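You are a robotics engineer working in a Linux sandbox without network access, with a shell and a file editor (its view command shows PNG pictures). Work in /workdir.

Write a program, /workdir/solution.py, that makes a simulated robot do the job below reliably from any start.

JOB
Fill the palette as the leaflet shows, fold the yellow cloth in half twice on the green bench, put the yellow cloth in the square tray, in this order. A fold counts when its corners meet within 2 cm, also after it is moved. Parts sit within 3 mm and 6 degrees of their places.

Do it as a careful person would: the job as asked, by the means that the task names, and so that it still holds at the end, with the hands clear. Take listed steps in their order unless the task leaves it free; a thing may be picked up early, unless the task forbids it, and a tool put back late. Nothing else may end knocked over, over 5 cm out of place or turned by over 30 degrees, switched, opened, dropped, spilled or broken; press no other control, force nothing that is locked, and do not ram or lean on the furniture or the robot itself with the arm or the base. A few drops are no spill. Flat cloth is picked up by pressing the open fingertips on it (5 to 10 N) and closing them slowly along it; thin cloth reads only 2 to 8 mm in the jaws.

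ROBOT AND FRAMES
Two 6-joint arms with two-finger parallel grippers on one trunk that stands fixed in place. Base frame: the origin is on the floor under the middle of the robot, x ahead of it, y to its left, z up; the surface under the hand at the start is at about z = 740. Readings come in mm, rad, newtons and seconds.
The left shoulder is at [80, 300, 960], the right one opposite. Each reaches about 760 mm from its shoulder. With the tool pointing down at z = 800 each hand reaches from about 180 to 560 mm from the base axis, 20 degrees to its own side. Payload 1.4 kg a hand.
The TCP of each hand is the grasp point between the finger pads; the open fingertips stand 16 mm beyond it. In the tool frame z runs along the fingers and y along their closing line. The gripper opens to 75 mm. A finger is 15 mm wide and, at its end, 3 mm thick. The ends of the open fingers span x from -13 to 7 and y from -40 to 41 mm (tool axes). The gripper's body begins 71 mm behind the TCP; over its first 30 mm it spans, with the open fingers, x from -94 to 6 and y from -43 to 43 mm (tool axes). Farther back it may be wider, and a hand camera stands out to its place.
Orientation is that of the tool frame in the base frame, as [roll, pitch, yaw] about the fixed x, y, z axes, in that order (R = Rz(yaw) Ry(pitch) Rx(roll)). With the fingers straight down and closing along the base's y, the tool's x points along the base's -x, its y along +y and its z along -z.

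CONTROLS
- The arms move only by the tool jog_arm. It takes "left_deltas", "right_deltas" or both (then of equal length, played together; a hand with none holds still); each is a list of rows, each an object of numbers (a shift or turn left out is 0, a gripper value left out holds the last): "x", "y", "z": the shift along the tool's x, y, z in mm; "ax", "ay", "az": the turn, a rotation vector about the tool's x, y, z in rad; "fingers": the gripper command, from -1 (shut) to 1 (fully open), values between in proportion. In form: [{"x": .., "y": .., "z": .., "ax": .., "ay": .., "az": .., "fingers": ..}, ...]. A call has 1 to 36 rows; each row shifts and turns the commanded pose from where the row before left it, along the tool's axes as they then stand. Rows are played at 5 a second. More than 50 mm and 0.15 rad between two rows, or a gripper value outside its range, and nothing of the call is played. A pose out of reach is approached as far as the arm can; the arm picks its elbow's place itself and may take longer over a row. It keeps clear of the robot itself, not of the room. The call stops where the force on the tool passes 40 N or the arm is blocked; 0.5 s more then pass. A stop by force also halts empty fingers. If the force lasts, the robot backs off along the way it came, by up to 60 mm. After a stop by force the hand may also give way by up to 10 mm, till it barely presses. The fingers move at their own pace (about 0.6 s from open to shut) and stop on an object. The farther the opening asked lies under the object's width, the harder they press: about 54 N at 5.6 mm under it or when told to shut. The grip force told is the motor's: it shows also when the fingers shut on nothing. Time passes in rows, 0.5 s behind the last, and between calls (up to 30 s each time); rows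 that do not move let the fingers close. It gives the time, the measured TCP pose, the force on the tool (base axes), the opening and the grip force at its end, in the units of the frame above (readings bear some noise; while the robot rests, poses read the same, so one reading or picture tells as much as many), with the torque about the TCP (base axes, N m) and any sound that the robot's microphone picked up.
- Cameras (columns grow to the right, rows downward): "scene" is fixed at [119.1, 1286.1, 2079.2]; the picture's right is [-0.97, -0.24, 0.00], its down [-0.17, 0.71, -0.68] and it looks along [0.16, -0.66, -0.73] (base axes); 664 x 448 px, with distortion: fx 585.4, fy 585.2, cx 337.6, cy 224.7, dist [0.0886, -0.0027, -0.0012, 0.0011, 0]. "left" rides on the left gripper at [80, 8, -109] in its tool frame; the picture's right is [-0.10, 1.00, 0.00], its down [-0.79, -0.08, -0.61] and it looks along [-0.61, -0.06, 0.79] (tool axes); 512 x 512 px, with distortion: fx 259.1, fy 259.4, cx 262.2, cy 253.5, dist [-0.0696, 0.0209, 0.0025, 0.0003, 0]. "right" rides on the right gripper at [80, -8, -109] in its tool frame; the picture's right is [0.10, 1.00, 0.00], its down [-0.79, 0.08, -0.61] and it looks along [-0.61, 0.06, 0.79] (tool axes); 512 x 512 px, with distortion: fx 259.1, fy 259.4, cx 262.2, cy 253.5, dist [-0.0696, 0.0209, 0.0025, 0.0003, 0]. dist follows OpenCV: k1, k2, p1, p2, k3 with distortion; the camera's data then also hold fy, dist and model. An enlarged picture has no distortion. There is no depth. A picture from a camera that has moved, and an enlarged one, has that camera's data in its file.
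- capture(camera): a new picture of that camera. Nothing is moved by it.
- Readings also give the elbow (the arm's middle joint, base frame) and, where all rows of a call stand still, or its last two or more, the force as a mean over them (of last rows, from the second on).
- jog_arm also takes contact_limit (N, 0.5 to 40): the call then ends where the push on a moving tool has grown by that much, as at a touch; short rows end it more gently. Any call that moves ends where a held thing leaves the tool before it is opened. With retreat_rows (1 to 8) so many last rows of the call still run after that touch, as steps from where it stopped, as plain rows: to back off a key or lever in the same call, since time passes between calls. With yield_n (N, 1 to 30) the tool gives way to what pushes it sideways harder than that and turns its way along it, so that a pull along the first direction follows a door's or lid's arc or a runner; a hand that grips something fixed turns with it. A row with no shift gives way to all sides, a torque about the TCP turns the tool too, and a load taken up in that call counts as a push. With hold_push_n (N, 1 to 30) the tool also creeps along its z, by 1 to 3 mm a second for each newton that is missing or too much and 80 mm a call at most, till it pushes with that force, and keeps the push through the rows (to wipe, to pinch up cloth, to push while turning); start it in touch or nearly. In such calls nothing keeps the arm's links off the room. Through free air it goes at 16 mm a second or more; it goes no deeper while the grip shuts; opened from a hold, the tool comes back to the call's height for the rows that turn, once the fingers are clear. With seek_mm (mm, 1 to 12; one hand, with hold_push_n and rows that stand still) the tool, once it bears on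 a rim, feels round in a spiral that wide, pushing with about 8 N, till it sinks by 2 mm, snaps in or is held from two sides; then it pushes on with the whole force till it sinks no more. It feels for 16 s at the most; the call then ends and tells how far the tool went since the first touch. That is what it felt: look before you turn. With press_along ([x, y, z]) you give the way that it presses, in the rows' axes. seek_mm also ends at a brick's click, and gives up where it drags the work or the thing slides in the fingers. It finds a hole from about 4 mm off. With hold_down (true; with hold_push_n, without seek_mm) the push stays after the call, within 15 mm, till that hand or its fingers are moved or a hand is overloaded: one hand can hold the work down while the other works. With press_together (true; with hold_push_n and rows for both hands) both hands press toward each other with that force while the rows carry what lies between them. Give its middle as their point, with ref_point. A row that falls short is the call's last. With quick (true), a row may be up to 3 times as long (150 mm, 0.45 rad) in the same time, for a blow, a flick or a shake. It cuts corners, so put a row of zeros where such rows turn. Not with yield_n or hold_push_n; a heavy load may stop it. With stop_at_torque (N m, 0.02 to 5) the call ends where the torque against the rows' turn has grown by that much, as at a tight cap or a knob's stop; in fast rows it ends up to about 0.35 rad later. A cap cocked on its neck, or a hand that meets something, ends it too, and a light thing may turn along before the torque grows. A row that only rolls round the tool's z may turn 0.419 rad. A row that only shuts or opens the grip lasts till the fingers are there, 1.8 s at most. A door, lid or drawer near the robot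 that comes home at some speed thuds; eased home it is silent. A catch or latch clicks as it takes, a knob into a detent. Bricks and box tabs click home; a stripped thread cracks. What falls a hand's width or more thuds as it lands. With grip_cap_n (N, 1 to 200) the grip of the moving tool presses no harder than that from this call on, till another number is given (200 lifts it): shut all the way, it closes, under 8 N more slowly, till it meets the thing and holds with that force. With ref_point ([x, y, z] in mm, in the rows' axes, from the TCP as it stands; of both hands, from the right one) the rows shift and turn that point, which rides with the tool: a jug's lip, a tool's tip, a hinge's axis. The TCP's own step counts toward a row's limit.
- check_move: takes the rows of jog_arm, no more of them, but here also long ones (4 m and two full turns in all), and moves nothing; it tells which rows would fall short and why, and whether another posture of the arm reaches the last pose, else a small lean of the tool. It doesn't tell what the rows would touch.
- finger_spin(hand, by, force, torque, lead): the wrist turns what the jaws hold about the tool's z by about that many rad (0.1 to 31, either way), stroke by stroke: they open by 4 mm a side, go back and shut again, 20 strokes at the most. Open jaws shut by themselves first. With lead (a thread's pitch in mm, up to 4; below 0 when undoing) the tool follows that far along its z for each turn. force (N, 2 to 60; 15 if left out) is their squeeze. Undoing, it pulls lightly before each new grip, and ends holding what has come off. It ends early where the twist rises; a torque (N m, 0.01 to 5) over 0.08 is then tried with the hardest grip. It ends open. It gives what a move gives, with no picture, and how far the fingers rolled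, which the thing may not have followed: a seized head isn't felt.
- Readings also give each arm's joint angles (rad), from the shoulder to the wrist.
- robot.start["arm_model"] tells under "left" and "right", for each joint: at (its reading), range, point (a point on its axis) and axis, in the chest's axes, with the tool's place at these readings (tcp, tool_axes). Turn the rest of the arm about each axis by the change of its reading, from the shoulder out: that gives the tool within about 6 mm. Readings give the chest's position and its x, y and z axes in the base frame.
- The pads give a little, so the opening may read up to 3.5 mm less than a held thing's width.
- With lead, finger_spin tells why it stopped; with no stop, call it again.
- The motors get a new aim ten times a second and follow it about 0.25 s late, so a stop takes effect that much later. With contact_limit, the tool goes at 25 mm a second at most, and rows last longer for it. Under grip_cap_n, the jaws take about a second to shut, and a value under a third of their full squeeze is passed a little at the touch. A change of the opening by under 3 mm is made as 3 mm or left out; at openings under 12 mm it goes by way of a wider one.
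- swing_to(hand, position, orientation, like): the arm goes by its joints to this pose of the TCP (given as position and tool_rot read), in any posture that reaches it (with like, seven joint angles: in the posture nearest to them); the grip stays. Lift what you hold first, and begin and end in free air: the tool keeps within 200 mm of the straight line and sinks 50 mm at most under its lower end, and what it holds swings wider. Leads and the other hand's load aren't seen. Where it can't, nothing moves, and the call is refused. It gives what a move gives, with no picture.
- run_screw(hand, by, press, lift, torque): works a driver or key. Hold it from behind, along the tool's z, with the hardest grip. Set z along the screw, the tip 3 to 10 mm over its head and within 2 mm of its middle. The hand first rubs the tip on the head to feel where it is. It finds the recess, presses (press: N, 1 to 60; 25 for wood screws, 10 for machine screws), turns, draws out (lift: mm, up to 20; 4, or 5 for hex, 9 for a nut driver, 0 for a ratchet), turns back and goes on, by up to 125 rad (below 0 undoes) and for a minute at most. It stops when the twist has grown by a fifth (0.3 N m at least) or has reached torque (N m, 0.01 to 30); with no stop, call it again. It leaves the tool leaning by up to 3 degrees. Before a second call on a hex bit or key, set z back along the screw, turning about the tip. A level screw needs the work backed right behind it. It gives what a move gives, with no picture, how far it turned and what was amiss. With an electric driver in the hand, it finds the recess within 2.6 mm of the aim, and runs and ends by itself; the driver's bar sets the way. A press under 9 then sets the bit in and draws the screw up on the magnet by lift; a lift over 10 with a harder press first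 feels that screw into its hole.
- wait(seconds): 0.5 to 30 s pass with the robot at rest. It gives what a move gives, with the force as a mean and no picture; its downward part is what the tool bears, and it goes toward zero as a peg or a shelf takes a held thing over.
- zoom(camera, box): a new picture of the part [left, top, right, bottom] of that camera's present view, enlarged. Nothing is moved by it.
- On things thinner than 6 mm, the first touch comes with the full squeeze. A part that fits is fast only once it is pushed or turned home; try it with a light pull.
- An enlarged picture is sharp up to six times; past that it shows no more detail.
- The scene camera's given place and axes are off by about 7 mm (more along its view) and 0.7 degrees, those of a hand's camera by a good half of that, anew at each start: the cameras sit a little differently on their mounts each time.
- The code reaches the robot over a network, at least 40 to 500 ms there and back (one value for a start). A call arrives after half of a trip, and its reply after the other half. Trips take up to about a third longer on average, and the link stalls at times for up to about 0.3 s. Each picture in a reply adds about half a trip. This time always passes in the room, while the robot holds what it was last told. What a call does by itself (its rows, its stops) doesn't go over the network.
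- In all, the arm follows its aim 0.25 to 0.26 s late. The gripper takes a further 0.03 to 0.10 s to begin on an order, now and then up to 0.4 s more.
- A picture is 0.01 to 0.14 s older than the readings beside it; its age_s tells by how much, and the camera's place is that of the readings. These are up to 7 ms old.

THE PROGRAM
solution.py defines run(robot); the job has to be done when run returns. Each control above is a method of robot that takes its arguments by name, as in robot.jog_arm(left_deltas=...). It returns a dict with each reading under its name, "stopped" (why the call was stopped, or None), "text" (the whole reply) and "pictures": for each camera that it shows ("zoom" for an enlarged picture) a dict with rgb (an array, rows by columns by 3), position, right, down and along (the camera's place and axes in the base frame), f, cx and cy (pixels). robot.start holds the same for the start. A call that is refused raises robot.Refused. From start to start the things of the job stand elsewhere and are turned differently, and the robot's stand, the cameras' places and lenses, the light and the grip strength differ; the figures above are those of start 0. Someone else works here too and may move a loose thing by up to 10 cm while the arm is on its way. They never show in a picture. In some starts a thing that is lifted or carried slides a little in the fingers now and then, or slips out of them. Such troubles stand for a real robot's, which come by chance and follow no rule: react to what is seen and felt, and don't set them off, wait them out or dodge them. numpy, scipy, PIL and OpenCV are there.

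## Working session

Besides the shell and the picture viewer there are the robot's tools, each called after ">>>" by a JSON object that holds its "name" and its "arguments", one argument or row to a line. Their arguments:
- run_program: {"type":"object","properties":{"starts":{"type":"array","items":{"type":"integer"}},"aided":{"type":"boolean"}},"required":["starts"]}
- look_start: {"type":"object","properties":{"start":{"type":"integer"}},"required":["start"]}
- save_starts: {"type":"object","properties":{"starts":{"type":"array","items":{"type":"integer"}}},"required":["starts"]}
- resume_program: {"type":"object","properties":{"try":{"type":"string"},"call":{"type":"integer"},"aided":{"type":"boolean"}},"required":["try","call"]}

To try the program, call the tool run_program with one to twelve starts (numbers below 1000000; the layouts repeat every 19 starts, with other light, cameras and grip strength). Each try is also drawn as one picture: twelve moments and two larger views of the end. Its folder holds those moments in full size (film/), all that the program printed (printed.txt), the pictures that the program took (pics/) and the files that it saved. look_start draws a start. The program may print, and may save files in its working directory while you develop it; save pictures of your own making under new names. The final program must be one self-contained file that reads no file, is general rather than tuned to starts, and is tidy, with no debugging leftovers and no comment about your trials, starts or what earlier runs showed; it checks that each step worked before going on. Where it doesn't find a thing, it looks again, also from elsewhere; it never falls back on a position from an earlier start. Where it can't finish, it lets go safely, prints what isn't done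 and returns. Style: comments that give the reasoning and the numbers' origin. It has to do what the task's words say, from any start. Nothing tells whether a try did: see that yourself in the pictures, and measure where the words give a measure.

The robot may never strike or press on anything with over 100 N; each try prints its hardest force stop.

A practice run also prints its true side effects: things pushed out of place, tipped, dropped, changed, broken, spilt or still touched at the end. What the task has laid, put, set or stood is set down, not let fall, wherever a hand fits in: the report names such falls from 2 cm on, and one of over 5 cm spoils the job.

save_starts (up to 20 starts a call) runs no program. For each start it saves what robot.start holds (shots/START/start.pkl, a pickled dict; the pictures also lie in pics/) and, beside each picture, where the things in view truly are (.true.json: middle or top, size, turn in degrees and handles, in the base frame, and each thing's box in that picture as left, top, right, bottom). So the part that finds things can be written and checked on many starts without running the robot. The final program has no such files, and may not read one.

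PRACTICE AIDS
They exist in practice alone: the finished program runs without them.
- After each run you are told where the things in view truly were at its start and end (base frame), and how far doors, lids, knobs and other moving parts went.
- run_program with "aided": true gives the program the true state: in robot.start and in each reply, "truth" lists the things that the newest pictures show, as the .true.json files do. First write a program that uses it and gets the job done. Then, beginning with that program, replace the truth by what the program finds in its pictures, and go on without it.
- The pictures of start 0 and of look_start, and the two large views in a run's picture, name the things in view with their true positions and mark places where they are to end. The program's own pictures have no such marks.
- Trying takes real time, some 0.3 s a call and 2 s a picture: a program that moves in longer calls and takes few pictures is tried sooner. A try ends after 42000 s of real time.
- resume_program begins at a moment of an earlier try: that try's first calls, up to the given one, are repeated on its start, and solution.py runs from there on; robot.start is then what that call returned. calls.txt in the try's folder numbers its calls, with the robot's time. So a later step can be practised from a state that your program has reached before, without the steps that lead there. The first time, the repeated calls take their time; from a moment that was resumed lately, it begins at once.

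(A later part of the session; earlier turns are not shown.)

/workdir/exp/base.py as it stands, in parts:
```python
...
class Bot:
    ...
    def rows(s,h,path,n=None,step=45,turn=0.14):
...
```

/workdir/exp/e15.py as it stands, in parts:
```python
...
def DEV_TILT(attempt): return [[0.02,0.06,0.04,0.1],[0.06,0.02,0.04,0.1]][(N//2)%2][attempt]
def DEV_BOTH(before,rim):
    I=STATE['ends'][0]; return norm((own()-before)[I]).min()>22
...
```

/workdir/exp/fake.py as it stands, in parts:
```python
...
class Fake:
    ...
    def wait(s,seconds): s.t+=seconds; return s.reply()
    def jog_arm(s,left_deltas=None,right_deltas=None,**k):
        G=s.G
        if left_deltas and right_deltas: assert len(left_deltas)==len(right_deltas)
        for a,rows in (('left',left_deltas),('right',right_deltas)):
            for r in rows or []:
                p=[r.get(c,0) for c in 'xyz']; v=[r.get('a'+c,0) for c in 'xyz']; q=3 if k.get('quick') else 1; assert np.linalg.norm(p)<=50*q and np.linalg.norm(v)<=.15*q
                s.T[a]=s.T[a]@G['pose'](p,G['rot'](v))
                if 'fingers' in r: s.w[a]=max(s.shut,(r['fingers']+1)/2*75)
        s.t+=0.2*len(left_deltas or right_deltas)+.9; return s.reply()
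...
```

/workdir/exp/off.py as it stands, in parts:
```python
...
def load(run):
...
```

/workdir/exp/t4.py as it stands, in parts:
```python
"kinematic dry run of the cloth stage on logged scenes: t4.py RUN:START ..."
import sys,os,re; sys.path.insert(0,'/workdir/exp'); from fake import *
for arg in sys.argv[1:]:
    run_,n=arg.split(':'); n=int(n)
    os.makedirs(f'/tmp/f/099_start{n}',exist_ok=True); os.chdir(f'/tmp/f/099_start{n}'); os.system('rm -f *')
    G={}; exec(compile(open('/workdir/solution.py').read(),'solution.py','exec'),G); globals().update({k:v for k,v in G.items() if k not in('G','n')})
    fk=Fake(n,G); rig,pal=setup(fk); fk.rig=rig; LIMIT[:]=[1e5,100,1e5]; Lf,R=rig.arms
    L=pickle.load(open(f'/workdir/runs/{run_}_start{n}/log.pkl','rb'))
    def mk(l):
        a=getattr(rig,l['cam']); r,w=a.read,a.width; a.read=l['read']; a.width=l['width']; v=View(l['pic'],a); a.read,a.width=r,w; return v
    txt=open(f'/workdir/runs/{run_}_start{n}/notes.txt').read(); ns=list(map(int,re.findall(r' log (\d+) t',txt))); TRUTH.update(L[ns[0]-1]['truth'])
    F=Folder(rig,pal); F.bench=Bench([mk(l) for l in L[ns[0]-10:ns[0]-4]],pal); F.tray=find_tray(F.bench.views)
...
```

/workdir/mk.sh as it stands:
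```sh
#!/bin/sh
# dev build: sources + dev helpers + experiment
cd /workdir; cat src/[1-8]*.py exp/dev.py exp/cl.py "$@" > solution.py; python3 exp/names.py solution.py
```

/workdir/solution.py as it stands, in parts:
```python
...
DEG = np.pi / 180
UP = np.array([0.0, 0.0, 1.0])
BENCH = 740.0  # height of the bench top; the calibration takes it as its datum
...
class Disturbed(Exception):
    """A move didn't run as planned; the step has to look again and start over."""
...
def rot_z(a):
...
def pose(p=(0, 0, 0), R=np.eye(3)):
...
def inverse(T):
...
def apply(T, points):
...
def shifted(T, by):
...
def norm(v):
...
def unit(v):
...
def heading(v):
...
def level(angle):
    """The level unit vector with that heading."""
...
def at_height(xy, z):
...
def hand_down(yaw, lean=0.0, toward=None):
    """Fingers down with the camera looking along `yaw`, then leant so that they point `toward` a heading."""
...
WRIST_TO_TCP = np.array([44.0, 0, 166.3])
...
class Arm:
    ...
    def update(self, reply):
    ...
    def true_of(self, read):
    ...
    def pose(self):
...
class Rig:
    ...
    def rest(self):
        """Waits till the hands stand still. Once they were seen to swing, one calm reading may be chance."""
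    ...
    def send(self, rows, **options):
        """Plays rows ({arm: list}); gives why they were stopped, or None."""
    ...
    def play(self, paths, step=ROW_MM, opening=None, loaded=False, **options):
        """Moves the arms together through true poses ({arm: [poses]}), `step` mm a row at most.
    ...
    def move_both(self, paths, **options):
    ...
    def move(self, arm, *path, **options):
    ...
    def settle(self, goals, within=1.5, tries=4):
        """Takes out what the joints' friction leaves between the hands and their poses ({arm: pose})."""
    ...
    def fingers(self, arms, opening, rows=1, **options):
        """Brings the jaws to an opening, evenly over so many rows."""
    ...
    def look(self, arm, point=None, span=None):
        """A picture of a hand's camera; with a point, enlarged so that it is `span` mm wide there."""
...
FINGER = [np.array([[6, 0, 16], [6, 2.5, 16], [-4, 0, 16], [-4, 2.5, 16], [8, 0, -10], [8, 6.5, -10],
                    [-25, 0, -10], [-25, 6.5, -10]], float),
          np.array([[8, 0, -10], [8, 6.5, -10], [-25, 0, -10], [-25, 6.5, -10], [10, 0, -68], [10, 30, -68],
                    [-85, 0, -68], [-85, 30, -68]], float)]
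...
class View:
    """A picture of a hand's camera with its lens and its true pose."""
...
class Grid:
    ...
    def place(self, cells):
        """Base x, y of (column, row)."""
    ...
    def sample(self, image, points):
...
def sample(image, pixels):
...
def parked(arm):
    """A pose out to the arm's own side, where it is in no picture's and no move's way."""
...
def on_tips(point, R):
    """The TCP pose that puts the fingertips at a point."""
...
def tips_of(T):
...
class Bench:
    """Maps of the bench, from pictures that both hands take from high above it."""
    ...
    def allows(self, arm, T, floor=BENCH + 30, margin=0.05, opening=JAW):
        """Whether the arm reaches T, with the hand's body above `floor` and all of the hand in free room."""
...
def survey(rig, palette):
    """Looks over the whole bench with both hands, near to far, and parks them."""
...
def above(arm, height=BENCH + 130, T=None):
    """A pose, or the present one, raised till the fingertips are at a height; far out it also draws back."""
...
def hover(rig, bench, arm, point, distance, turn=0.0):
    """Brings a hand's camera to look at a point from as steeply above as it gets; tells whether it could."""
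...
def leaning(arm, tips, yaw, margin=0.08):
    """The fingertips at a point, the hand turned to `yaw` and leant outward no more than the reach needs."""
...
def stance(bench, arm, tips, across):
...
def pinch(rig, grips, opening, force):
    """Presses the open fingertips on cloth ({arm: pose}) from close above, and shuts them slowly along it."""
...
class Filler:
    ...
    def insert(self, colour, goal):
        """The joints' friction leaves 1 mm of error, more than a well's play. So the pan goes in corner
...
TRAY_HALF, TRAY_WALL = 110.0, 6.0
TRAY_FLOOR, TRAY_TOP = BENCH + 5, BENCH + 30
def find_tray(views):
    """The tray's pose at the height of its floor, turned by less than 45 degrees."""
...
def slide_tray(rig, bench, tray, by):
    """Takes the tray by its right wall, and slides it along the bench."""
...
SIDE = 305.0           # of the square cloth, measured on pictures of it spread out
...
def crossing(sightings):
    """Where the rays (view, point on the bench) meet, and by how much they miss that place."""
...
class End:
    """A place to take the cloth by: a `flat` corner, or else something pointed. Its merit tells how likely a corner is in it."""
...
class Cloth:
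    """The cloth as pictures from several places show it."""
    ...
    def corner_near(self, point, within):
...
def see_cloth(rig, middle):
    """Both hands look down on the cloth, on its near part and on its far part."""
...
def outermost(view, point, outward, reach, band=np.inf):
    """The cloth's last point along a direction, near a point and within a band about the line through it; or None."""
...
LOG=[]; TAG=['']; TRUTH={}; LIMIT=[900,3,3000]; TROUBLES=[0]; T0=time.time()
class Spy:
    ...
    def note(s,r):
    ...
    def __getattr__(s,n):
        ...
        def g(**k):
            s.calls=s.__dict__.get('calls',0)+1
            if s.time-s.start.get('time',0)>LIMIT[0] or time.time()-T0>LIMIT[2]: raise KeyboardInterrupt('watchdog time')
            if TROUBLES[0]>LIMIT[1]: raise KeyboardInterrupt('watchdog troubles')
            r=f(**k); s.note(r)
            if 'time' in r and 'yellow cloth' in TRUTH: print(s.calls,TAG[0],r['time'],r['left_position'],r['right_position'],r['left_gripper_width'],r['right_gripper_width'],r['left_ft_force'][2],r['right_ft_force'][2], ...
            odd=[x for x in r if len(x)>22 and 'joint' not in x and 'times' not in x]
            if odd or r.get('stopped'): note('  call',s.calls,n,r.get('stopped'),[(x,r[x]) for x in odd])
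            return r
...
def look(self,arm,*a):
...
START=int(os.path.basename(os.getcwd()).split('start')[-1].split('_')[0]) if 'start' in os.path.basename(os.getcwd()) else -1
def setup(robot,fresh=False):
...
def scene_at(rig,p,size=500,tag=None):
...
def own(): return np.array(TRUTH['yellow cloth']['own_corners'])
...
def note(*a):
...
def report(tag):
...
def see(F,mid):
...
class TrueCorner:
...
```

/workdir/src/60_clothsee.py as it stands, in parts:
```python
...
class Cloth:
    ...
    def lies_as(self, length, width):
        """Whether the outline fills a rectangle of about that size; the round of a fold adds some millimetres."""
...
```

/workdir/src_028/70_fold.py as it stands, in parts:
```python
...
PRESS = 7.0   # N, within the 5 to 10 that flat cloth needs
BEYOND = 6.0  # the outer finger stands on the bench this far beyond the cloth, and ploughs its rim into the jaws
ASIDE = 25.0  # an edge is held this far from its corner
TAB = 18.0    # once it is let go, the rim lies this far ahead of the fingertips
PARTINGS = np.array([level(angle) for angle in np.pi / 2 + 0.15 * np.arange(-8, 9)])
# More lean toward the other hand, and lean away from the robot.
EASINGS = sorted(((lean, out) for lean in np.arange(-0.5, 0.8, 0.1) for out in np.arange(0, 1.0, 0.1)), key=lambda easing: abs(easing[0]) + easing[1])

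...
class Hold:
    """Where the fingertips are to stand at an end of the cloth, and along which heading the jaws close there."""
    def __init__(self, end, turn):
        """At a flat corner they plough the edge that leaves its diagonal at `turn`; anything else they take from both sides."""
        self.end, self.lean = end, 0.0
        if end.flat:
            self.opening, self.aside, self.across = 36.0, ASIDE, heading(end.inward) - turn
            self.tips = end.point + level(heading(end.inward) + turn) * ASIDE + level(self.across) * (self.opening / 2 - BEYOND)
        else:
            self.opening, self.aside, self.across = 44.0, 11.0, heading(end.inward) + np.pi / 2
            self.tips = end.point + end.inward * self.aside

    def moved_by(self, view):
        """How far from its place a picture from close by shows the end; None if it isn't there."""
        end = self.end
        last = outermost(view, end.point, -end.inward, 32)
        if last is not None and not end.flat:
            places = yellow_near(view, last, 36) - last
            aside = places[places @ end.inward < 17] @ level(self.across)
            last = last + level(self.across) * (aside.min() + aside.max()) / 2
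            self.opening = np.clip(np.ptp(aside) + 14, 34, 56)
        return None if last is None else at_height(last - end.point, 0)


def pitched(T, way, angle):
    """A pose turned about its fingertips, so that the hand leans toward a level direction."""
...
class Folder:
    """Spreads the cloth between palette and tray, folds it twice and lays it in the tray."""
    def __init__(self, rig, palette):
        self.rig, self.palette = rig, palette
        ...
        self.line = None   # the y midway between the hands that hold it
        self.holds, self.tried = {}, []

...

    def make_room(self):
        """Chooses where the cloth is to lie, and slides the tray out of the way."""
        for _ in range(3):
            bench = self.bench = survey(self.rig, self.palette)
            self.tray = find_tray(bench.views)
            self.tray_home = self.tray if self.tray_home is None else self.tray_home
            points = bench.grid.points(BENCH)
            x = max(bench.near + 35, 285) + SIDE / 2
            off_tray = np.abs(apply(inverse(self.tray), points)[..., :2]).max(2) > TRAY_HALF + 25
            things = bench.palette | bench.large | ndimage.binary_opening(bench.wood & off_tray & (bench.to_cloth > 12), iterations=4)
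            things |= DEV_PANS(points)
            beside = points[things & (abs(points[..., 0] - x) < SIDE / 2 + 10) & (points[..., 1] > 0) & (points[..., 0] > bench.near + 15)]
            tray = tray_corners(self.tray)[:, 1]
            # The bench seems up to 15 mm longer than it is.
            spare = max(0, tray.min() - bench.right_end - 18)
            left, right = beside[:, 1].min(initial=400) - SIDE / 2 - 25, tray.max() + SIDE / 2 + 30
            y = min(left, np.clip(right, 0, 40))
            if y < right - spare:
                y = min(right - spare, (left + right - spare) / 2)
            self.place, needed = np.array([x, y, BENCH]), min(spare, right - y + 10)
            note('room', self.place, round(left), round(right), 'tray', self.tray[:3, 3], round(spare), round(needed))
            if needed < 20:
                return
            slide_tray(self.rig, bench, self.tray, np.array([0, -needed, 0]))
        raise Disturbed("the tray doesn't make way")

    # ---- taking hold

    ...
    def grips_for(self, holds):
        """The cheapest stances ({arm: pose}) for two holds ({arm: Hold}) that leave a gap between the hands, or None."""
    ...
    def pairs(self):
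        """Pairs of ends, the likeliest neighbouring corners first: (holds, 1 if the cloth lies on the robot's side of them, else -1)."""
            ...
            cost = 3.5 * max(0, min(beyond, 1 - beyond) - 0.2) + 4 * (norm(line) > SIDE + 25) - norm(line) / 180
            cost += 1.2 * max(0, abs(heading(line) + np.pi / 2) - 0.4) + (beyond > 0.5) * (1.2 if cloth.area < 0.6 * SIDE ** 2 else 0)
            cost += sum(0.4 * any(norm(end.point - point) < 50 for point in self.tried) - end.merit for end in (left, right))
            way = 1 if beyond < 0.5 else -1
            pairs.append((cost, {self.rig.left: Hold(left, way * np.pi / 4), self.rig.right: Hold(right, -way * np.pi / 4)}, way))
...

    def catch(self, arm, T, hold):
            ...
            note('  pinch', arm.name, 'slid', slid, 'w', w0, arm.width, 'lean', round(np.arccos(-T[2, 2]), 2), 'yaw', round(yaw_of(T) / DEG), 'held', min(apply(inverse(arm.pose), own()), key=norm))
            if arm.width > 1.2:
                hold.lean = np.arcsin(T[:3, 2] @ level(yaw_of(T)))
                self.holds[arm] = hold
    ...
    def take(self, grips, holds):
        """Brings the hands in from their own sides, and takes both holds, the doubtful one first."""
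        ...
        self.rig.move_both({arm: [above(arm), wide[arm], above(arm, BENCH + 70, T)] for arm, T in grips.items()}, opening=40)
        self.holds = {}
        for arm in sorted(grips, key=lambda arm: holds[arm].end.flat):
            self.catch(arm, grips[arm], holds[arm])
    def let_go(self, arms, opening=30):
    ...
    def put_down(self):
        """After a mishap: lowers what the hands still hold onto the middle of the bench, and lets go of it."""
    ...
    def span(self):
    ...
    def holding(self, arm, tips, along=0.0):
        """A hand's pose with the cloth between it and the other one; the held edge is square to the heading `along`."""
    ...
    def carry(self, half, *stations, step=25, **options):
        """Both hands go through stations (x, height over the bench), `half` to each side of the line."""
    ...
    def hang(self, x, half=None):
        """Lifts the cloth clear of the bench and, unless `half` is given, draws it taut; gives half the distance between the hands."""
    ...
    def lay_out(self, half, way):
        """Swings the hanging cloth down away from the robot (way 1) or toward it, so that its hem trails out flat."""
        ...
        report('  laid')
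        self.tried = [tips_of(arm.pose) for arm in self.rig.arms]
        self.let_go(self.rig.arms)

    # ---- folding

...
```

```bash
cd /workdir && python3 - <<'EOF'
p='src/70_fold.py'; s=open(p).read()
s=s.replace("TAB = 18.0 ","TAB = 20.0 ")
s=s.replace('''        end = self.end
        last = outermost(view, end.point, -end.inward, 32)
''','''        end = self.end
        last = outermost(view, end.point + UP * end.height, -end.inward, 32)
''')
s=s.replace("self.opening, self.aside, self.across = 44.0, 11.0,","self.opening, self.aside, self.across = 44.0, 13.0,")
s=s.replace("self.holds, self.tried = {}, []","self.holds = {}\n        self.spoilt = []   # places where the jaws caught more than one layer")
# room
i=s.index("    def make_room"); j=s.index("    # ---- taking hold")
s=s[:i]+'''    def make_room(self):
        """Chooses where the cloth is to lie, and slides the tray to the right of that place."""
        for _ in range(3):
            bench = self.bench = survey(self.rig, self.palette)
            self.tray = find_tray(bench.views)
            self.tray_home = self.tray if self.tray_home is None else self.tray_home
            points = bench.grid.points(BENCH)
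            x = max(bench.near + 35, 285) + SIDE / 2
            off_tray = np.abs(apply(inverse(self.tray), points)[..., :2]).max(2) > TRAY_HALF + 25
            things = bench.palette | bench.large | ndimage.binary_opening(bench.wood & off_tray & (bench.to_cloth > 12), iterations=4)
            beside = points[things & (abs(points[..., 0] - x) < SIDE / 2 + 10) & (points[..., 1] > 0) & (points[..., 0] > bench.near + 15)]
            # The tray's middle stays 50 mm from the bench's end, which pictures show up to 15 mm too far out.
            last, apart = bench.right_end + 65, TRAY_HALF + 75 + SIDE / 2
            y = min(beside[:, 1].min(initial=400) - SIDE / 2 - 25, np.clip(last + apart, 15, 50))
            self.place = np.array([x, y, BENCH])
            goal = pose([x - 68, max(last, min(y - apart, self.tray[1, 3])), TRAY_FLOOR])
            note('room', self.place, 'tray', self.tray[:3, 3], round(heading(self.tray[:3, 0]), 2), 'goal', goal[:3, 3], 'true', TRUTH['square tray']['centre'], 'end', round(bench.right_end))
            if norm(goal[:3, 3] - self.tray[:3, 3]) < 20 and abs(heading(self.tray[:3, 0])) < 0.12:
                return
            slide_tray(self.rig, bench, self.tray, goal)
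        raise Disturbed("the tray doesn't make way")

'''+s[j:]
s=s.replace('''            cost += 1.2 * max(0, abs(heading(line) + np.pi / 2) - 0.4) + (beyond > 0.5) * (1.2 if cloth.area < 0.6 * SIDE ** 2 else 0)
            cost += sum(0.4 * any(norm(end.point - point) < 50 for point in self.tried) - end.merit for end in (left, right))
''','''            # Near ends that are too close together are mostly the ends of folds; the far ones were held before.
            cost += 1.2 * max(0, abs(heading(line) + np.pi / 2) - 0.4) + 2.2 * (beyond > 0.5 and norm(line) < SIDE - 28)
            cost += sum(1.5 * any(norm(end.point - point) < 40 for point in self.spoilt) - end.merit for end in (left, right))
''')
s=s.replace('''            if arm.width > 1.2:
                hold.lean''','''            if arm.width > ONE_LAYER and hold.end.flat and self.cloth.area > 0.5 * SIDE ** 2 and len(self.spoilt) < 2:
                self.spoilt.append(hold.end.point)
                raise Disturbed("the jaws caught a fold, not a corner")
            if arm.width > 1.2:
                hold.lean''')
s=s.replace("PARTINGS = np","ONE_LAYER = 2.85  # a loop of one layer reads 1.6 to 2.8 mm in the jaws\nPARTINGS = np")
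s=s.replace("        self.tried = [tips_of(arm.pose) for arm in self.rig.arms]\n","        self.spoilt = []\n")
i=s.index("    # ---- folding")
s=s[:i]+'''    # ---- the first fold

    def near_edge(self):
        """The holds for the first fold, if the cloth lies open with two neighbouring corners toward the robot; else None."""
        frame = self.cloth.frame()
        left, right = (self.cloth.corner_near(point, 45) for point in (frame[3], frame[0]))
        if self.cloth.area < 0.72 * SIDE ** 2 or not (left and right):
            return None
        line = right.point - left.point
        if max(left.doubt, right.doubt) > 3 or not -20 < norm(line) - SIDE < 20:
            return None
        if any(norm(corner.point - point) < 40 for corner in (left, right) for point in self.spoilt):
            return None
        return {arm: Hold(End(corner.point, level(heading(line) + turn), 1, True, corner.height), -arm.side * np.pi / 4)
                for arm, corner, turn in zip(self.rig.arms, (left, right), (np.pi / 4, 3 * np.pi / 4))}

    def sight_hem(self, guesses, reach):
        """Each hand's picture of the hem's corner on its side, with that corner; None if one isn't there."""
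        seen = {}
        for arm, guess in guesses.items():
            view = self.rig.look(arm, guess, 170)
            seen[arm] = view, outermost(view, guess, unit([-1, arm.side, 0]), reach)
        return None if any(corner is None for _, corner in seen.values()) else seen

    def lay_hem(self, half):
        """Lays the lower half of the hanging cloth away from the robot, and comes back over it; gives the hem's corners or None."""
        arms, hem = self.rig.arms, self.place[0] - SIDE / 2 + 8
        # On the way back the upper half stays taut: lying on the lower one, it would drag that along.
        self.carry(half, (hem + 30, 262), (hem + 155, 140), (hem + 205, 100), (hem + 175, 112), (hem + 135, 110), step=24)
        report('  back')
        first = self.sight_hem({arm: np.array([hem - 8, self.place[1] + arm.side * SIDE / 2, BENCH]) for arm in arms}, 60)
        if first is None:
            note('  no hem'); return None
        hem = np.mean([corner[0] for _, corner in first.values()])
        self.carry(half, (hem + 100, 94), (hem + 66, 68), step=20)
        second = self.sight_hem({arm: corner for arm, (_, corner) in first.items()}, 32)
        if second is None:
            note('  no hem 2'); return None
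        corners = {arm: crossing([first[arm], second[arm]])[0] for arm in arms}
        report('  near'); DEV_HEM(corners)
        line = corners[arms[0]] - corners[arms[1]]
        return corners if abs(norm(line) - SIDE) < 16 and max(corner[2] for corner in corners.values()) < BENCH + 25 else None

    def fold_once(self):
        """Hangs the cloth from its near edge, lays the lower half on the bench and the upper half onto it; tells whether it could."""
        rig, hem = self.rig, self.place[0] - SIDE / 2 + 8
        wavy = max(0, SIDE - norm(self.holds[rig.left].end.point - self.holds[rig.right].end.point))
        half = self.hang(hem + 10, (self.span() + wavy) / 2 + 2)
        for _ in range(3):
            corners = self.lay_hem(half)
            if corners:
                break
            self.carry(half, (hem + 130, 200), (hem + 10, SIDE + 20), (hem + 10, SIDE + 5), step=35)
            rig.wait(1.0)
        else:
            self.lay_out(half, -1)
            return False

        def over(corners, ahead, up):
            along = heading(corners[rig.left] - corners[rig.right]) - np.pi / 2
            middle = at_height(sum(corners.values()) / 2, BENCH + up) + level(along) * ahead
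            apart = min(half, norm(corners[rig.left] - corners[rig.right]) / 2 - ASIDE + 3)
            return {arm: self.holding(arm, middle + level(along + np.pi / 2) * arm.side * apart, along) for arm in rig.arms}

        rig.move_both({arm: [T] for arm, T in over(corners, TAB + 18, 32).items()}, step=14)
        last = self.sight_hem(corners, 26)
        corners = {arm: corner for arm, (_, corner) in last.items()} if last else corners
        report('  close'); DEV_HEM(corners)
        goals = over(corners, TAB, 14)
        rig.move_both({arm: [T] for arm, T in goals.items()}, step=10)
        rig.settle(goals, 2, 2)
        report('  over'); note('   tips', [tips_of(arm.pose) for arm in goals])
        self.let_go(rig.arms)
        return True

    # ---- the second fold, and the tray

    def sideways(self, arm, tips, way, pitch=0.0, lean=0.0):
        """A hand's pose with the jaws closing along `way`, and pitched toward it. Off the bench, the reach may add to the pitch."""
        for more, out in EASINGS:
            if more == 0 or (more > 0 and tips[2] > BENCH + 10):
                T = pitched(on_tips(tips, hand_down(heading(way) - np.pi / 2, lean + out)), way, pitch + arm.side * more)
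                if self.bench.allows(arm, T, BENCH + 30, 0.05, 40):
                    return T
        raise Disturbed("a point is out of reach")

    def plough(self, arm, corner, along, way, opening, least, lean=0.0):
        """Takes all layers at the cloth's right edge, `along` it from a corner; `way` points into the cloth.

        The jaws have to read `least` mm. Gives the corner and the point of the rim as they lay.
        """
        rig = self.rig
        for _ in range(3):
            T = self.sideways(arm, corner + along + way * (opening / 2 - BEYOND), way, 0, lean)
            rig.move(arm, above(arm, BENCH + 45, T), opening=opening)
            view = rig.look(arm, corner + along, 200); c0 = corner
            if norm(along) > 0:
                corner = outermost(view, corner, -unit(way + unit(along)), 36)
            rim = None if corner is None else outermost(view, corner + along, -way, 32, 8)
            if rim is None:
                raise Disturbed("the cloth isn't where it was")
            corner = at_height(corner, BENCH)
            rim = corner + along + way * ((rim - corner - along) @ way)
            note('  rim', arm.name, 'corner', corner, corner - c0, 'rim', rim, 'log', len(LOG) - 1); before = own()
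            T = self.sideways(arm, rim + way * (opening / 2 - BEYOND), way, 0, lean)
            pinch(rig, {arm: T}, opening, PRESS + 2)
            note('  PLOUGH', opening, 'slid', tips_of(arm.pose) - tips_of(T), 'w', arm.width, 'lean', round(np.arccos(-T[2, 2]), 2), (own() - before).astype(int).tolist(), 'held', apply(inverse(arm.pose), own()).astype(int).tolist())
            if arm.width > least:
                return corner, rim
            self.let_go([arm])
            opening, least = opening + 8, 0.75 * least
        raise Disturbed("the jaws don't catch the cloth")

    def fold_again(self):
        """Turns the right half of the doubled cloth over onto the left half, like a page."""
        rig, frame = self.rig, self.cloth.frame()
        left, right = rig.arms
        way = unit(frame[2] + frame[3] - frame[0] - frame[1])
        far = np.cross(way, UP)
        both = DEV_BOTH()
        waiting = self.sideways(right, frame[1] - way * 130 + UP * 110, way, 0, -0.3)
        rig.move_both({left: [above(left), self.sideways(left, frame[0] + way * 60 + far * 26 + UP * 110, way)],
                       right: [above(right), waiting]}, opening=38)
        corner, rim = self.plough(left, frame[0], far * (26 if both else 42), way, 38, 3.3)
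        rims, starts = {left: rim}, {left: at_height(tips_of(left.pose), BENCH)}
        # Pitched, the left hand makes room for the right one.
        rig.move(left, self.sideways(left, starts[left] + way * 3 + UP * 12, way, 0.1), self.sideways(left, starts[left] + way * 10 + UP * 28, way, 0.65), step=15)
        report('  lifted')
        if both:
            rims[right] = self.plough(right, frame[1], -far * 18, way, 36, 3.0, -0.3)[1]
            starts[right] = at_height(tips_of(right.pose), BENCH)
            rig.move(right, self.sideways(right, starts[right] + way * 10 + UP * 28, way, -0.05, -0.3), step=15)
        length = (frame[3] - corner) @ way
        ends = {arm: rims[arm] + way * (length - 22) + far * ((starts[arm] - rims[arm]) @ far) for arm in rims}

        def over(share, up, shift=0.0):
            turns = {left: (0.8, 0.0), right: (-0.2 - 0.2 * share, 0.3 * share - 0.2)}
            return {arm: self.sideways(arm, starts[arm] + share * (ends[arm] - starts[arm]) + UP * up + shift, way, *turns[arm]) for arm in rims}

        def go(*stations, step=22):
            rig.move_both({arm: [over(*station)[arm] for station in stations] for arm in rims}, step=step)
            if min(arm.width for arm in rims) < 1:
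                raise Disturbed("the cloth slipped out of a hand")

        # The arc is some 20 mm lower than a circle, which is what the round of the fold takes up.
        go((0.12, 62), (0.3, 95), (0.5, 105))
        report('  top'); scene_at(rig, self.place + [-60, 0, 40], 420)
        go((0.72, 98), (0.87, 70), (0.94, 44))
        guess = corner + way * length
        seen = outermost(rig.look(left, guess, 200), guess, unit(way - far), 36)
        shift = 0.0 if seen is None else at_height(seen - guess, 0)
        report('  close'); note('   lower', guess, 'shift', shift, 'log', len(LOG) - 1)
        go((1, 18, shift), step=10)
        rig.settle(over(1, 18, shift), 2, 2)
        report('  over'); note('   tips', [tips_of(arm.pose) for arm in rims]); scene_at(rig, self.place + [-60, 70, 10], 330); rig.look(left, guess, 200)
        # The hands draw back along their fingers, which unrolls the loop that they held.
        for arm in list(rims)[::-1]:
            rig.fingers([arm], 20, 2)
            rig.move(arm, shifted(arm.pose, UP * 8 - arm.pose[:3, 2] * 40), step=12)
            report('  free')
        rig.move_both({arm: [above(arm, BENCH + 100, shifted(arm.pose, way * arm.side * 50))] for arm in rims})

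    def put_in_tray(self):
        """Takes the folded cloth by its last fold, where no corner is, and draws it over the tray's wall."""
        rig, arm, frame = self.rig, self.rig.right, self.cloth.frame()
        way, across = unit(frame[2] + frame[3] - frame[0] - frame[1]), self.tray[:3, 1]
        rig.move_both({rig.left: [above(rig.left), parked(rig.left)], arm: [above(arm), self.sideways(arm, (frame[0] + frame[1]) / 2 + UP * 110, way)]})
        self.plough(arm, (frame[0] + frame[1]) / 2, np.zeros(3), way, 44, 5.0)
        start = at_height(tips_of(arm.pose), BENCH)
        rig.move(arm, self.sideways(arm, start - way * 10 + UP * 35, way), step=15)
        report('  lifted'); scene_at(rig, start, 380)
        stations = [(TRAY_HALF + 40, 50), (TRAY_HALF - 20, 55), (-35, 45), (-58, 15)]
        rig.move(arm, *[self.sideways(arm, self.tray[:3, 3] + across * along + UP * up, across) for along, up in stations[:2]], step=22)
        report('  wall')
        rig.move(arm, *[self.sideways(arm, self.tray[:3, 3] + across * along + UP * up, across) for along, up in stations[2:]], step=16)
        report('  laid'); note('   tips', tips_of(arm.pose), 'tray', self.tray[:3, 3], TRUTH['square tray']['centre'], 'w', arm.width)
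        self.let_go([arm], 26)
'''
s=s.replace("for lean in np.arange(-0.5, 0.8, 0.1) for out in np.arange(0, 1.0, 0.1))","for lean in np.arange(-5, 8) / 10 for out in np.arange(10) / 10)")
open(p,'w').write(s)
EOF
cat > exp/e17.py <<'EOF'
ORDER=[0,2,3,7,9,10,13,14,16,17,21,28]; N=ORDER.index(START) if START in ORDER else 0
def DEV_HEM(corners):
    C=own(); H=C[np.argsort(C[:,2])[:2]]
    note('   hem',[(t,t-min(H,key=lambda p:norm(p-t))) for t in corners.values()],'log',len(LOG)-2)
def DEV_BOTH(): return START not in (21,28,7,16)
def dev_clear(F):
    "carries pans that lie in the cloth's place onto the palette"
    rig=F.rig; a=rig.left; k=0
    for n,t in list(TRUTH.items()):
        if 'paint' not in n or t['centre'][1]>F.place[1]+SIDE/2+32 or F.bench.grid.sample(F.bench.to_cloth,np.array([t['centre']]))[0]<3: continue
        p=np.array(t['centre'],float); T=stance(F.bench,a,at_height(p,max(744,t['foot_top_z'][1]-12)),t['yaw']*DEG)
        if T is None: continue
        rig.move(a,above(a,BENCH+70),above(a,BENCH+70,T),shifted(T,UP*25),opening=42); rig.play({a:[T]},step=15); rig.fingers([a],0)
        rig.play({a:[above(a,BENCH+70),leaning(a,apply(F.palette,[-60+45*(k%3),25-50*(k//3),0])*[1,1,0]+UP*(BENCH+70),0),leaning(a,apply(F.palette,[-60+45*(k%3),25-50*(k//3),0])*[1,1,0]+UP*(BENCH+24),0)]}); rig.fingers([a],45); k+=1
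    rig.move(a,above(a)); note('cleared',k)
def stack(): 
    C=own(); return at_height(C.mean(0),BENCH)
def pat(F,arm,p,force=4):
    rig=F.rig; T=F.sideways(arm,p+UP*8,np.array([0,1.,0]))
    rig.move(arm,above(arm,BENCH+70),above(arm,BENCH+70,T),shifted(T,UP*25),opening=0); rig.move(arm,T,step=12,loaded=True)
    rig.send({arm:[{'fingers':-1.0}]*8},hold_push_n=force); arm.aim=arm.read; report('  patting'); rig.move(arm,above(arm,BENCH+60,arm.pose),step=20)
def main(rig,pal):
    LIMIT[:]=[rig.robot.time+560,4,time.time()-T0+3400]; F=Folder(rig,pal); L,R=rig.arms
    TAG[0]='room'; F.make_room(); mid=F.bench.grid.points(BENCH)[F.bench.cloth].mean(0); dev_clear(F)
    for rnd in range(5):
        TAG[0]='round%d'%rnd
        try:
            see(F,mid); holds=F.near_edge(); grips=holds and F.grips_for(holds); note('NEAR',holds is not None,grips is not None)
            if grips:
                TAG[0]='fold1'; F.take(grips,holds); mid=F.place
                if F.fold_once(): break
                continue
            for k,(holds,way) in enumerate(F.pairs()[:8]):
                grips=F.grips_for(holds)
                if grips: break
            note('PAIR',k,way,[(bool(h.end.flat),round(float(h.end.merit),1),int(norm(own()-h.end.point).argmin()),round(norm(own()-h.end.point).min())) for h in holds.values()])
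            F.take(grips,holds); F.lay_out(F.hang(F.place[0]-100*way),way); mid=F.place
        except Disturbed as e:
            note('TROUBLE',e,[(f.name,f.lineno) for f in traceback.extract_tb(e.__traceback__)][1:]); F.put_down(); mid=F.cloth.middle
    else: print('not flat'); return
    c=see(F,F.place-[70,0,0]); D=report('FOLD1'); print('rounds',rnd,'fold1',np.round(D[:2]),c.lies_as(SIDE,SIDE/2),'call',rig.robot.calls,round(time.time()-T0))
    if D[1]>60: return
    TAG[0]='fold2'; F.fold_again()
    c=see(F,F.place+[-60,70,0]); D=report('FOLD2'); print('fold2',DEV_BOTH(),np.round(D),c.lies_as(SIDE/2,SIDE/2),'call',rig.robot.calls,round(time.time()-T0))
    if D[-1]>80: return
    if N%2:
        TAG[0]='pat'; rig.move(R,above(R),parked(R)); pat(F,L,stack()+[8,-8,0]); c=see(F,F.place+[-60,70,0]); print('pat',np.round(report('PAT')))
    TAG[0]='tray'; F.put_in_tray()
    rig.move(R,above(R)); hover(rig,F.bench,R,F.tray[:3,3],330); rig.look(R,F.tray[:3,3],300); rig.look(R); print('tray',np.round(report('TRAY')),'call',rig.robot.calls)
    TAG[0]='home'; slide_tray(rig,F.bench,F.tray,F.tray_home); print('home',np.round(report('HOME')),np.round(F.tray_home[:2,3]-TRUTH['square tray']['centre'][:2]))
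EOF
./mk.sh exp/e17.py
cat > exp/t5.py <<'EOF'
"kinematic dry run of plan v4 with hand-to-hand clearance: t5.py RUN:START[:y[:turn]] ..."
import sys,os,re; sys.path.insert(0,'/workdir/exp'); from fake import *
from scipy.spatial import cKDTree
import itertools
def surf(P,n=7):
    P=np.array(P,float); out=[]
    from scipy.spatial import ConvexHull
    for t in ConvexHull(P).simplices:
        a,b,c=P[t]; m=int(max(np.linalg.norm(a-b),np.linalg.norm(a-c),np.linalg.norm(c-b))/n)+2
        out+=[a+(b-a)*i/m+(c-a)*j/m for i in range(m+1) for j in range(m+1-i)]
    return np.unique(np.round(np.array(out)/4)*4,axis=0)
box=lambda x,y,z:list(itertools.product(x,y,z))
for arg in sys.argv[1:]:
    run_,n,*rest=arg.split(':'); n=int(n)
    os.makedirs(f'/tmp/f/099_start{n}',exist_ok=True); os.chdir(f'/tmp/f/099_start{n}'); os.system('rm -f *')
    G={}; exec(compile(open('/workdir/solution.py').read(),'solution.py','exec'),G); globals().update({k:v for k,v in G.items() if k not in('G','n')})
    fk=Fake(n,G); rig,pal=setup(fk); fk.rig=rig; LIMIT[:]=[1e5,100,1e5]; Lf,R=rig.arms
    BODY=np.vstack([surf(box((-94,10),(-43,43),(-68,-101))),surf(box((-95,10),(-52,52),(-101,-170))),surf(box((10,100),(-30,30),(-92,-135))),surf(box((-95,5),(-45,45),(-170,-280)))]); FP=np.vstack([surf(f) for f in FINGER])
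    worst={}
    def watch():
        P=[apply(a.true_of(fk.T[a.name]),np.vstack([BODY]+[(FP+[0,fk.w[a.name]/2,0])*[1,s,1] for s in (-1,1)])) for a in rig.arms]
        w=norm(apply(fk.T['left'],-WRIST_TO_TCP)-apply(fk.T['right'],-WRIST_TO_TCP))
        d=cKDTree(P[0]).query(P[1],distance_upper_bound=99)[0].min() if w<400 else 99
        for k,v in (('gap',d),('wrist',w),('x',min(p[p[:,2]<850,0].min(initial=999) for p in P))):
            if v<worst.get(k,(1e9,))[0]: worst[k]=(round(min(v,999)),rig.robot.calls)
    fk.watch=watch
    L=pickle.load(open(f'/workdir/runs/{run_}_start{n}/log.pkl','rb'))
    def mk(l):
        a=getattr(rig,l['cam']); r,w=a.read,a.width; a.read=l['read']; a.width=l['width']; v=View(l['pic'],a); a.read,a.width=r,w; return v
    txt=open(f'/workdir/runs/{run_}_start{n}/notes.txt').read(); ns=list(map(int,re.findall(r' log (\d+) t',txt))); TRUTH.update(L[ns[0]-1]['truth'])
    F=Folder(rig,pal); B=Bench([mk(l) for l in L[:6]],pal)
    def attempt(name,f):
        t=fk.t; worst.clear()
        try: f(); print('  ',name,'ok',round(fk.t-t),worst)
        except Exception as e:
            print('  ',name,repr(e),[(x.name,x.lineno) for x in traceback.extract_tb(e.__traceback__)][2:])
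    G['survey']=lambda *a:B; st=G['slide_tray']
    def st2(r,b,t,g): fk.shut=6; st(r,b,t,g); fk.shut=2; G['find_tray']=lambda v:g
    G['slide_tray']=st2
    attempt('room',F.make_room); print(n,F.place,F.tray_home[:3,3],F.tray[:3,3],round(F.bench.near),round(B.right_end),B.far[np.searchsorted(B.grid.low[1]+np.arange(len(B.far))*3,[-450,-350,-250,-100,0,100])])
    if rest: F.place[1]=float(rest[0])
    turn=float(rest[1]) if len(rest)>1 else 0
    F.cloth=Cloth([mk(l) for l in L[ns[0]-4:ns[0]]])
    def true(C): TRUTH['yellow cloth']=dict(TRUTH['yellow cloth'],own_corners=np.array(C).tolist())
    sq=lambda m,hx,hy,a=0:np.array([m+rot_z(a)@[x*hx,y*hy,0] for x,y in ((-1,-1),(1,-1),(1,1),(-1,1))])
    G['outermost']=lambda v,p,*a:p
    if not rest:
        attempt('clear',lambda:dev_clear(F))
        fk.poly=np.array([at_height(p,740) for p in F.cloth.grid.place(max(cv2.findContours(F.cloth.mask.astype('u1'),0,2)[0],key=len)[:,0])])
        holds,way=F.pairs()[0]; g=F.grips_for(holds)
        Hold.moved_by=lambda s,v:np.zeros(3)
        attempt('take',lambda:F.take(g,holds)); attempt('lay',lambda:F.lay_out(F.hang(330,120),1))
        fk.poly=sq(F.place-[15,0,0],152,152,.1); true(fk.poly[[3,0,1,2]]+[[0,0,0],[0,0,0],[0,0,9],[0,0,9]])
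        def f1():
            F.cloth=see_cloth(rig,F.place); F.cloth.corner_near=lambda p,w:TrueCorner(p,F.place); h=F.near_edge(); F.take(F.grips_for(h),h); print(F.fold_once())
        attempt('fold1',f1)
    fk.poly=sq(F.place-[76,0,0],78,154,turn); true(fk.poly[[3,0,0,3]]); fk.shut=4; G['DEV_BOTH']=lambda:True
    attempt('fold2',lambda:(see(F,F.place-[70,0,0]),F.fold_again()))
    fk.poly=sq(F.place+[-76,77,0],78,78,turn); fk.shut=7; true(fk.poly[[3,3,3,3]])
    if not rest: attempt('pat',lambda:pat(F,Lf,stack()))
    attempt('tray',lambda:(see(F,F.place+[-70,70,0]),F.put_in_tray()))
    attempt('home',lambda:st(rig,B,F.tray,F.tray_home))
EOF
python3 - <<'EOF'
p='/workdir/exp/fake.py'; s=open(p).read()
s=s.replace('''        for a,rows in (('left',left_deltas),('right',right_deltas)):
            for r in rows or []:
''','''        for i in range(len(left_deltas or right_deltas)):
            if i and getattr(s,'watch',None): s.watch()
            for a,r in [(a,rows[i]) for a,rows in (('left',left_deltas),('right',right_deltas)) if rows]:
''')
open(p,'w').write(s)
EOF
time python3 exp/t5.py 028:17 028:13 028:16 028:17:-34:0.1 028:17:50:-0.1 028:17:50:0.1 2>&1 | cut -c1-250
```

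```text
names ok
   room ok 12 {'wrist': (361, 1), 'x': (348, 4), 'gap': (99, 1)}
17 [439.  15. 740.] [ 355. -252.  745.] [ 371. -324.  745.] 193 -399 [862. 862. 862. 862. 862. 862.]
   clear ok 1 {}
   take ok 27 {'gap': (35, 22), 'wrist': (195, 22), 'x': (432, 20)}
   lay ok 12 {'gap': (36, 23), 'wrist': (195, 23), 'x': (436, 23)}
True
   fold1 ok 56 {'wrist': (195, 56), 'x': (219, 47), 'gap': (82, 56)}
   fold2 ok 53 {'gap': (1, 95), 'wrist': (197, 97), 'x': (211, 110)}
   pat ok 8 {'wrist': (191, 112), 'x': (278, 112), 'gap': (37, 115)}
   tray ok 34 {'gap': (37, 116), 'wrist': (190, 116), 'x': (263, 132)}
   home ok 10 {'gap': (99, 139), 'wrist': (911, 144), 'x': (361, 144)}
   room ok 14 {'gap': (99, 1), 'wrist': (602, 1), 'x': (276, 4)}
13 [439.  50. 740.] [ 283. -156.  745.] [ 371. -286.  745.] 160 -351 [451. 451. 805. 862. 814. 862.]
   clear ok 1 {}
   take ok 26 {'gap': (68, 22), 'wrist': (241, 20), 'x': (325, 13)}
   lay ok 12 {'gap': (68, 23), 'wrist': (242, 23), 'x': (327, 23)}
True
   fold1 ok 56 {'wrist': (189, 56), 'x': (220, 45), 'gap': (74, 45)}
   fold2 ok 53 {'gap': (1, 95), 'wrist': (209, 97), 'x': (211, 110)}
   pat ok 8 {'wrist': (189, 112), 'x': (278, 113), 'gap': (29, 112)}
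   tray ok 34 {'gap': (30, 116), 'wrist': (188, 116), 'x': (263, 132)}
   home ok 12 {'gap': (99, 139), 'wrist': (823, 144), 'x': (280, 144)}
   room ok 12 {'wrist': (360, 1), 'x': (364, 6), 'gap': (99, 1)}
16 [439.  15. 740.] [ 412. -234.  745.] [ 371. -324.  745.] 241 -447 [451. 862. 862. 862. 826. 718.]
   clear ok 23 {'gap': (99, 7), 'wrist': (576, 12), 'x': (374, 15)}
   take ok 27 {'gap': (34, 29), 'wrist': (195, 29), 'x': (406, 29)}
   lay ok 12 {'gap': (35, 33), 'wrist': (195, 33), 'x': (435, 33)}
True
   fold1 ok 56 {'wrist': (192, 66), 'x': (219, 55), 'gap': (74, 62)}
   fold2 ok 53 {'gap': (1, 105), 'wrist': (208, 107), 'x': (211, 120)}
   pat ok 8 {'wrist': (203, 122), 'x': (278, 122), 'gap': (35, 122)}
   tray ok 34 {'gap': (36, 126), 'wrist': (202, 126), 'x': (264, 142)}
   home ok 11 {'gap': (99, 149), 'wrist': (922, 154), 'x': (356, 152)}
   room ok 12 {'wrist': (361, 1), 'x': (348, 4), 'gap': (99, 1)}
17 [439.  15. 740.] [ 355. -252.  745.] [ 371. -324.  745.] 193 -399 [862. 862. 862. 862. 862. 862.]
   fold2 ok 54 {'gap': (1, 29), 'wrist': (198, 31), 'x': (172, 23)}
   tray ok 33 {'wrist': (305, 52), 'x': (267, 62), 'gap': (99, 47)}
   home ok 10 {'gap': (99, 69), 'wrist': (911, 74), 'x': (361, 74)}
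   room ok 12 {'wrist': (361, 1), 'x': (348, 4), 'gap': (99, 1)}
17 [439.  15. 740.] [ 355. -252.  745.] [ 371. -324.  745.] 193 -399 [862. 862. 862. 862. 862. 862.]
   fold2 ok 51 {'gap': (1, 29), 'wrist': (196, 31), 'x': (194, 23)}
   tray ok 34 {'wrist': (311, 52), 'x': (255, 62), 'gap': (99, 47)}
   home ok 10 {'gap': (99, 69), 'wrist': (911, 74), 'x': (361, 74)}
   room ok 12 {'wrist': (361, 1), 'x': (348, 4), 'gap': (99, 1)}
17 [439.  15. 740.] [ 355. -252.  745.] [ 371. -324.  745.] 193 -399 [862. 862. 862. 862. 862. 862.]
   fold2 ok 52 {'gap': (1, 31), 'wrist': (184, 29), 'x': (185, 41)}
   tray ok 34 {'wrist': (311, 52), 'x': (267, 62), 'gap': (99, 47)}
   home ok 10 {'gap': (99, 69), 'wrist': (911, 74), 'x': (360, 74)}
real	0m31.205s
user	0m29.455s
sys	0m2.716s
```

```bash
cd /workdir && python3 - <<'EOF'
p='exp/t5.py'; s=open(p).read()
s=s.replace("        for k,v in (('gap',d)","""        if d<int(os.environ.get('SHOW',0)):
            dd,ii=cKDTree(P[0]).query(P[1]); j=dd.argmin(); print('     ',rig.robot.calls,round(d),[(tips_of(a.true_of(fk.T[a.name])).round(),apply(inverse(a.true_of(fk.T[a.name])),p).round()) for a,p in zip(rig.arms,(P[0][ii[j]],P[1][j]))])
        for k,v in (('gap',d)""")
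open(p,'w').write(s)
EOF
SHOW=25 python3 exp/t5.py 028:17:15:0 2>&1 | cut -c1-200 | sed 's/array//g' | head -70
```

```text
   room ok 12 {'wrist': (361, 1), 'x': (348, 4), 'gap': (99, 1)}
17 [439.  15. 740.] [ 355. -252.  745.] [ 371. -324.  745.] 193 -399 [862. 862. 862. 862. 862. 862.]
      28 8 [(([ 310., -117.,  768.]), ([ -76.,  -52., -100.])), (([ 424., -128.,  767.]), ([ 72.,  32., -92.]))]
      29 1 [(([ 310., -117.,  768.]), ([-76., -44., -76.])), (([ 424., -128.,  744.]), ([ 72.,  32., -92.]))]
      30 1 [(([ 310., -117.,  768.]), ([-96., -44., -76.])), (([ 424., -128.,  738.]), ([  56.,   32., -104.]))]
      30 1 [(([ 310., -117.,  768.]), ([-96., -44., -76.])), (([ 424., -128.,  738.]), ([  56.,   32., -104.]))]
      30 1 [(([ 310., -117.,  768.]), ([-96., -44., -76.])), (([ 424., -128.,  738.]), ([  56.,   32., -104.]))]
      30 1 [(([ 310., -117.,  768.]), ([-96., -44., -76.])), (([ 424., -128.,  738.]), ([  56.,   32., -104.]))]
      30 1 [(([ 310., -117.,  768.]), ([-96., -44., -76.])), (([ 424., -128.,  738.]), ([  56.,   32., -104.]))]
      30 1 [(([ 310., -117.,  768.]), ([-96., -44., -76.])), (([ 424., -128.,  738.]), ([  56.,   32., -104.]))]
      30 1 [(([ 310., -117.,  768.]), ([-96., -44., -76.])), (([ 424., -128.,  738.]), ([  56.,   32., -104.]))]
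      30 1 [(([ 310., -117.,  768.]), ([-96., -44., -76.])), (([ 424., -128.,  738.]), ([  56.,   32., -104.]))]
      30 1 [(([ 310., -117.,  768.]), ([-96., -44., -76.])), (([ 424., -128.,  738.]), ([  56.,   32., -104.]))]
      30 1 [(([ 310., -117.,  768.]), ([-96., -44., -76.])), (([ 424., -128.,  738.]), ([  56.,   32., -104.]))]
      30 1 [(([ 310., -117.,  768.]), ([-96., -44., -76.])), (([ 424., -128.,  738.]), ([  56.,   32., -104.]))]
      30 1 [(([ 310., -117.,  768.]), ([-96., -44., -76.])), (([ 424., -128.,  738.]), ([  56.,   32., -104.]))]
      30 1 [(([ 310., -117.,  768.]), ([-96., -44., -76.])), (([ 424., -128.,  738.]), ([  56.,   32., -104.]))]
      30 1 [(([ 310., -117.,  768.]), ([-96., -44., -76.])), (([ 424., -128.,  738.]), ([  56.,   32., -104.]))]
      30 1 [(([ 310., -117.,  768.]), ([-96., -44., -76.])), (([ 424., -128.,  738.]), ([  56.,   32., -104.]))]
      30 1 [(([ 310., -117.,  768.]), ([-96., -44., -76.])), (([ 424., -128.,  738.]), ([  56.,   32., -104.]))]
      30 1 [(([ 310., -117.,  768.]), ([-96., -44., -76.])), (([ 424., -128.,  738.]), ([  56.,   32., -104.]))]
      30 1 [(([ 310., -117.,  768.]), ([-96., -44., -76.])), (([ 424., -128.,  738.]), ([  56.,   32., -104.]))]
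      30 1 [(([ 310., -117.,  768.]), ([-96., -44., -76.])), (([ 424., -128.,  738.]), ([  56.,   32., -104.]))]
      31 1 [(([ 310., -117.,  768.]), ([-80., -44., -80.])), (([ 424., -125.,  748.]), ([ 68.,  32., -92.]))]
      31 3 [(([ 310., -117.,  768.]), ([-96., -44., -84.])), (([ 424., -121.,  758.]), ([ 52.,  32., -92.]))]
      32 17 [(([ 310., -109.,  779.]), ([ -88.,  -52., -100.])), (([ 424., -110.,  779.]), ([ 56.,  32., -92.]))]
      32 25 [(([310., -94., 802.]), ([-96., -44., -68.])), (([424., -95., 802.]), ([  8.,  44., -68.]))]
      32 23 [(([310., -78., 813.]), ([-96., -44., -68.])), (([424., -79., 813.]), ([  8.,  44., -68.]))]
      32 22 [(([310., -61., 824.]), ([-96., -44., -68.])), (([424., -62., 824.]), ([  8.,  44., -68.]))]
      32 22 [(([310., -45., 835.]), ([-96., -44., -68.])), (([424., -46., 835.]), ([  8.,  44., -68.]))]
      32 20 [(([310., -27., 838.]), ([-96., -44., -68.])), (([424., -28., 838.]), ([  8.,  44., -68.]))]
      32 20 [(([310.,  -9., 842.]), ([-96., -44., -68.])), (([424.,  -9., 842.]), ([  8.,  44., -68.]))]
      34 19 [(([310.,  30., 843.]), ([-96., -44., -68.])), (([424.,  29., 843.]), ([  8.,  44., -68.]))]
      34 19 [(([310.,  50., 840.]), ([-96., -44., -68.])), (([424.,  49., 840.]), ([  8.,  44., -68.]))]
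      34 19 [(([310.,  70., 838.]), ([-96., -44., -68.])), (([424.,  69., 838.]), ([  8.,  44., -68.]))]
      34 19 [(([310.,  83., 829.]), ([-96., -44., -68.])), (([424.,  83., 829.]), ([  8.,  44., -68.]))]
      34 19 [(([310.,  97., 819.]), ([-96., -44., -68.])), (([424.,  97., 819.]), ([  8.,  44., -68.]))]
      34 20 [(([310., 111., 810.]), ([-96., -44., -68.])), (([424., 110., 810.]), ([  8.,  44., -68.]))]
      34 20 [(([310., 120., 797.]), ([-96., -44., -68.])), (([424., 120., 797.]), ([  8.,  44., -68.]))]
      37 21 [(([310., 134., 778.]), ([-96., -44., -68.])), (([424., 134., 777.]), ([  8.,  44., -68.]))]
      37 21 [(([310., 138., 771.]), ([-96., -44., -68.])), (([424., 138., 771.]), ([  8.,  44., -68.]))]
      37 21 [(([310., 142., 765.]), ([-96., -44., -68.])), (([424., 142., 765.]), ([  8.,  44., -68.]))]
      41 22 [(([310., 146., 758.]), ([-96., -44., -68.])), (([424., 146., 758.]), ([  8.,  44., -68.]))]
   fold2 ok 52 {'gap': (1, 29), 'wrist': (197, 31), 'x': (211, 44)}
   tray ok 33 {'wrist': (306, 52), 'x': (263, 62), 'gap': (99, 47)}
   home ok 10 {'gap': (99, 69), 'wrist': (911, 74), 'x': (361, 74)}
```

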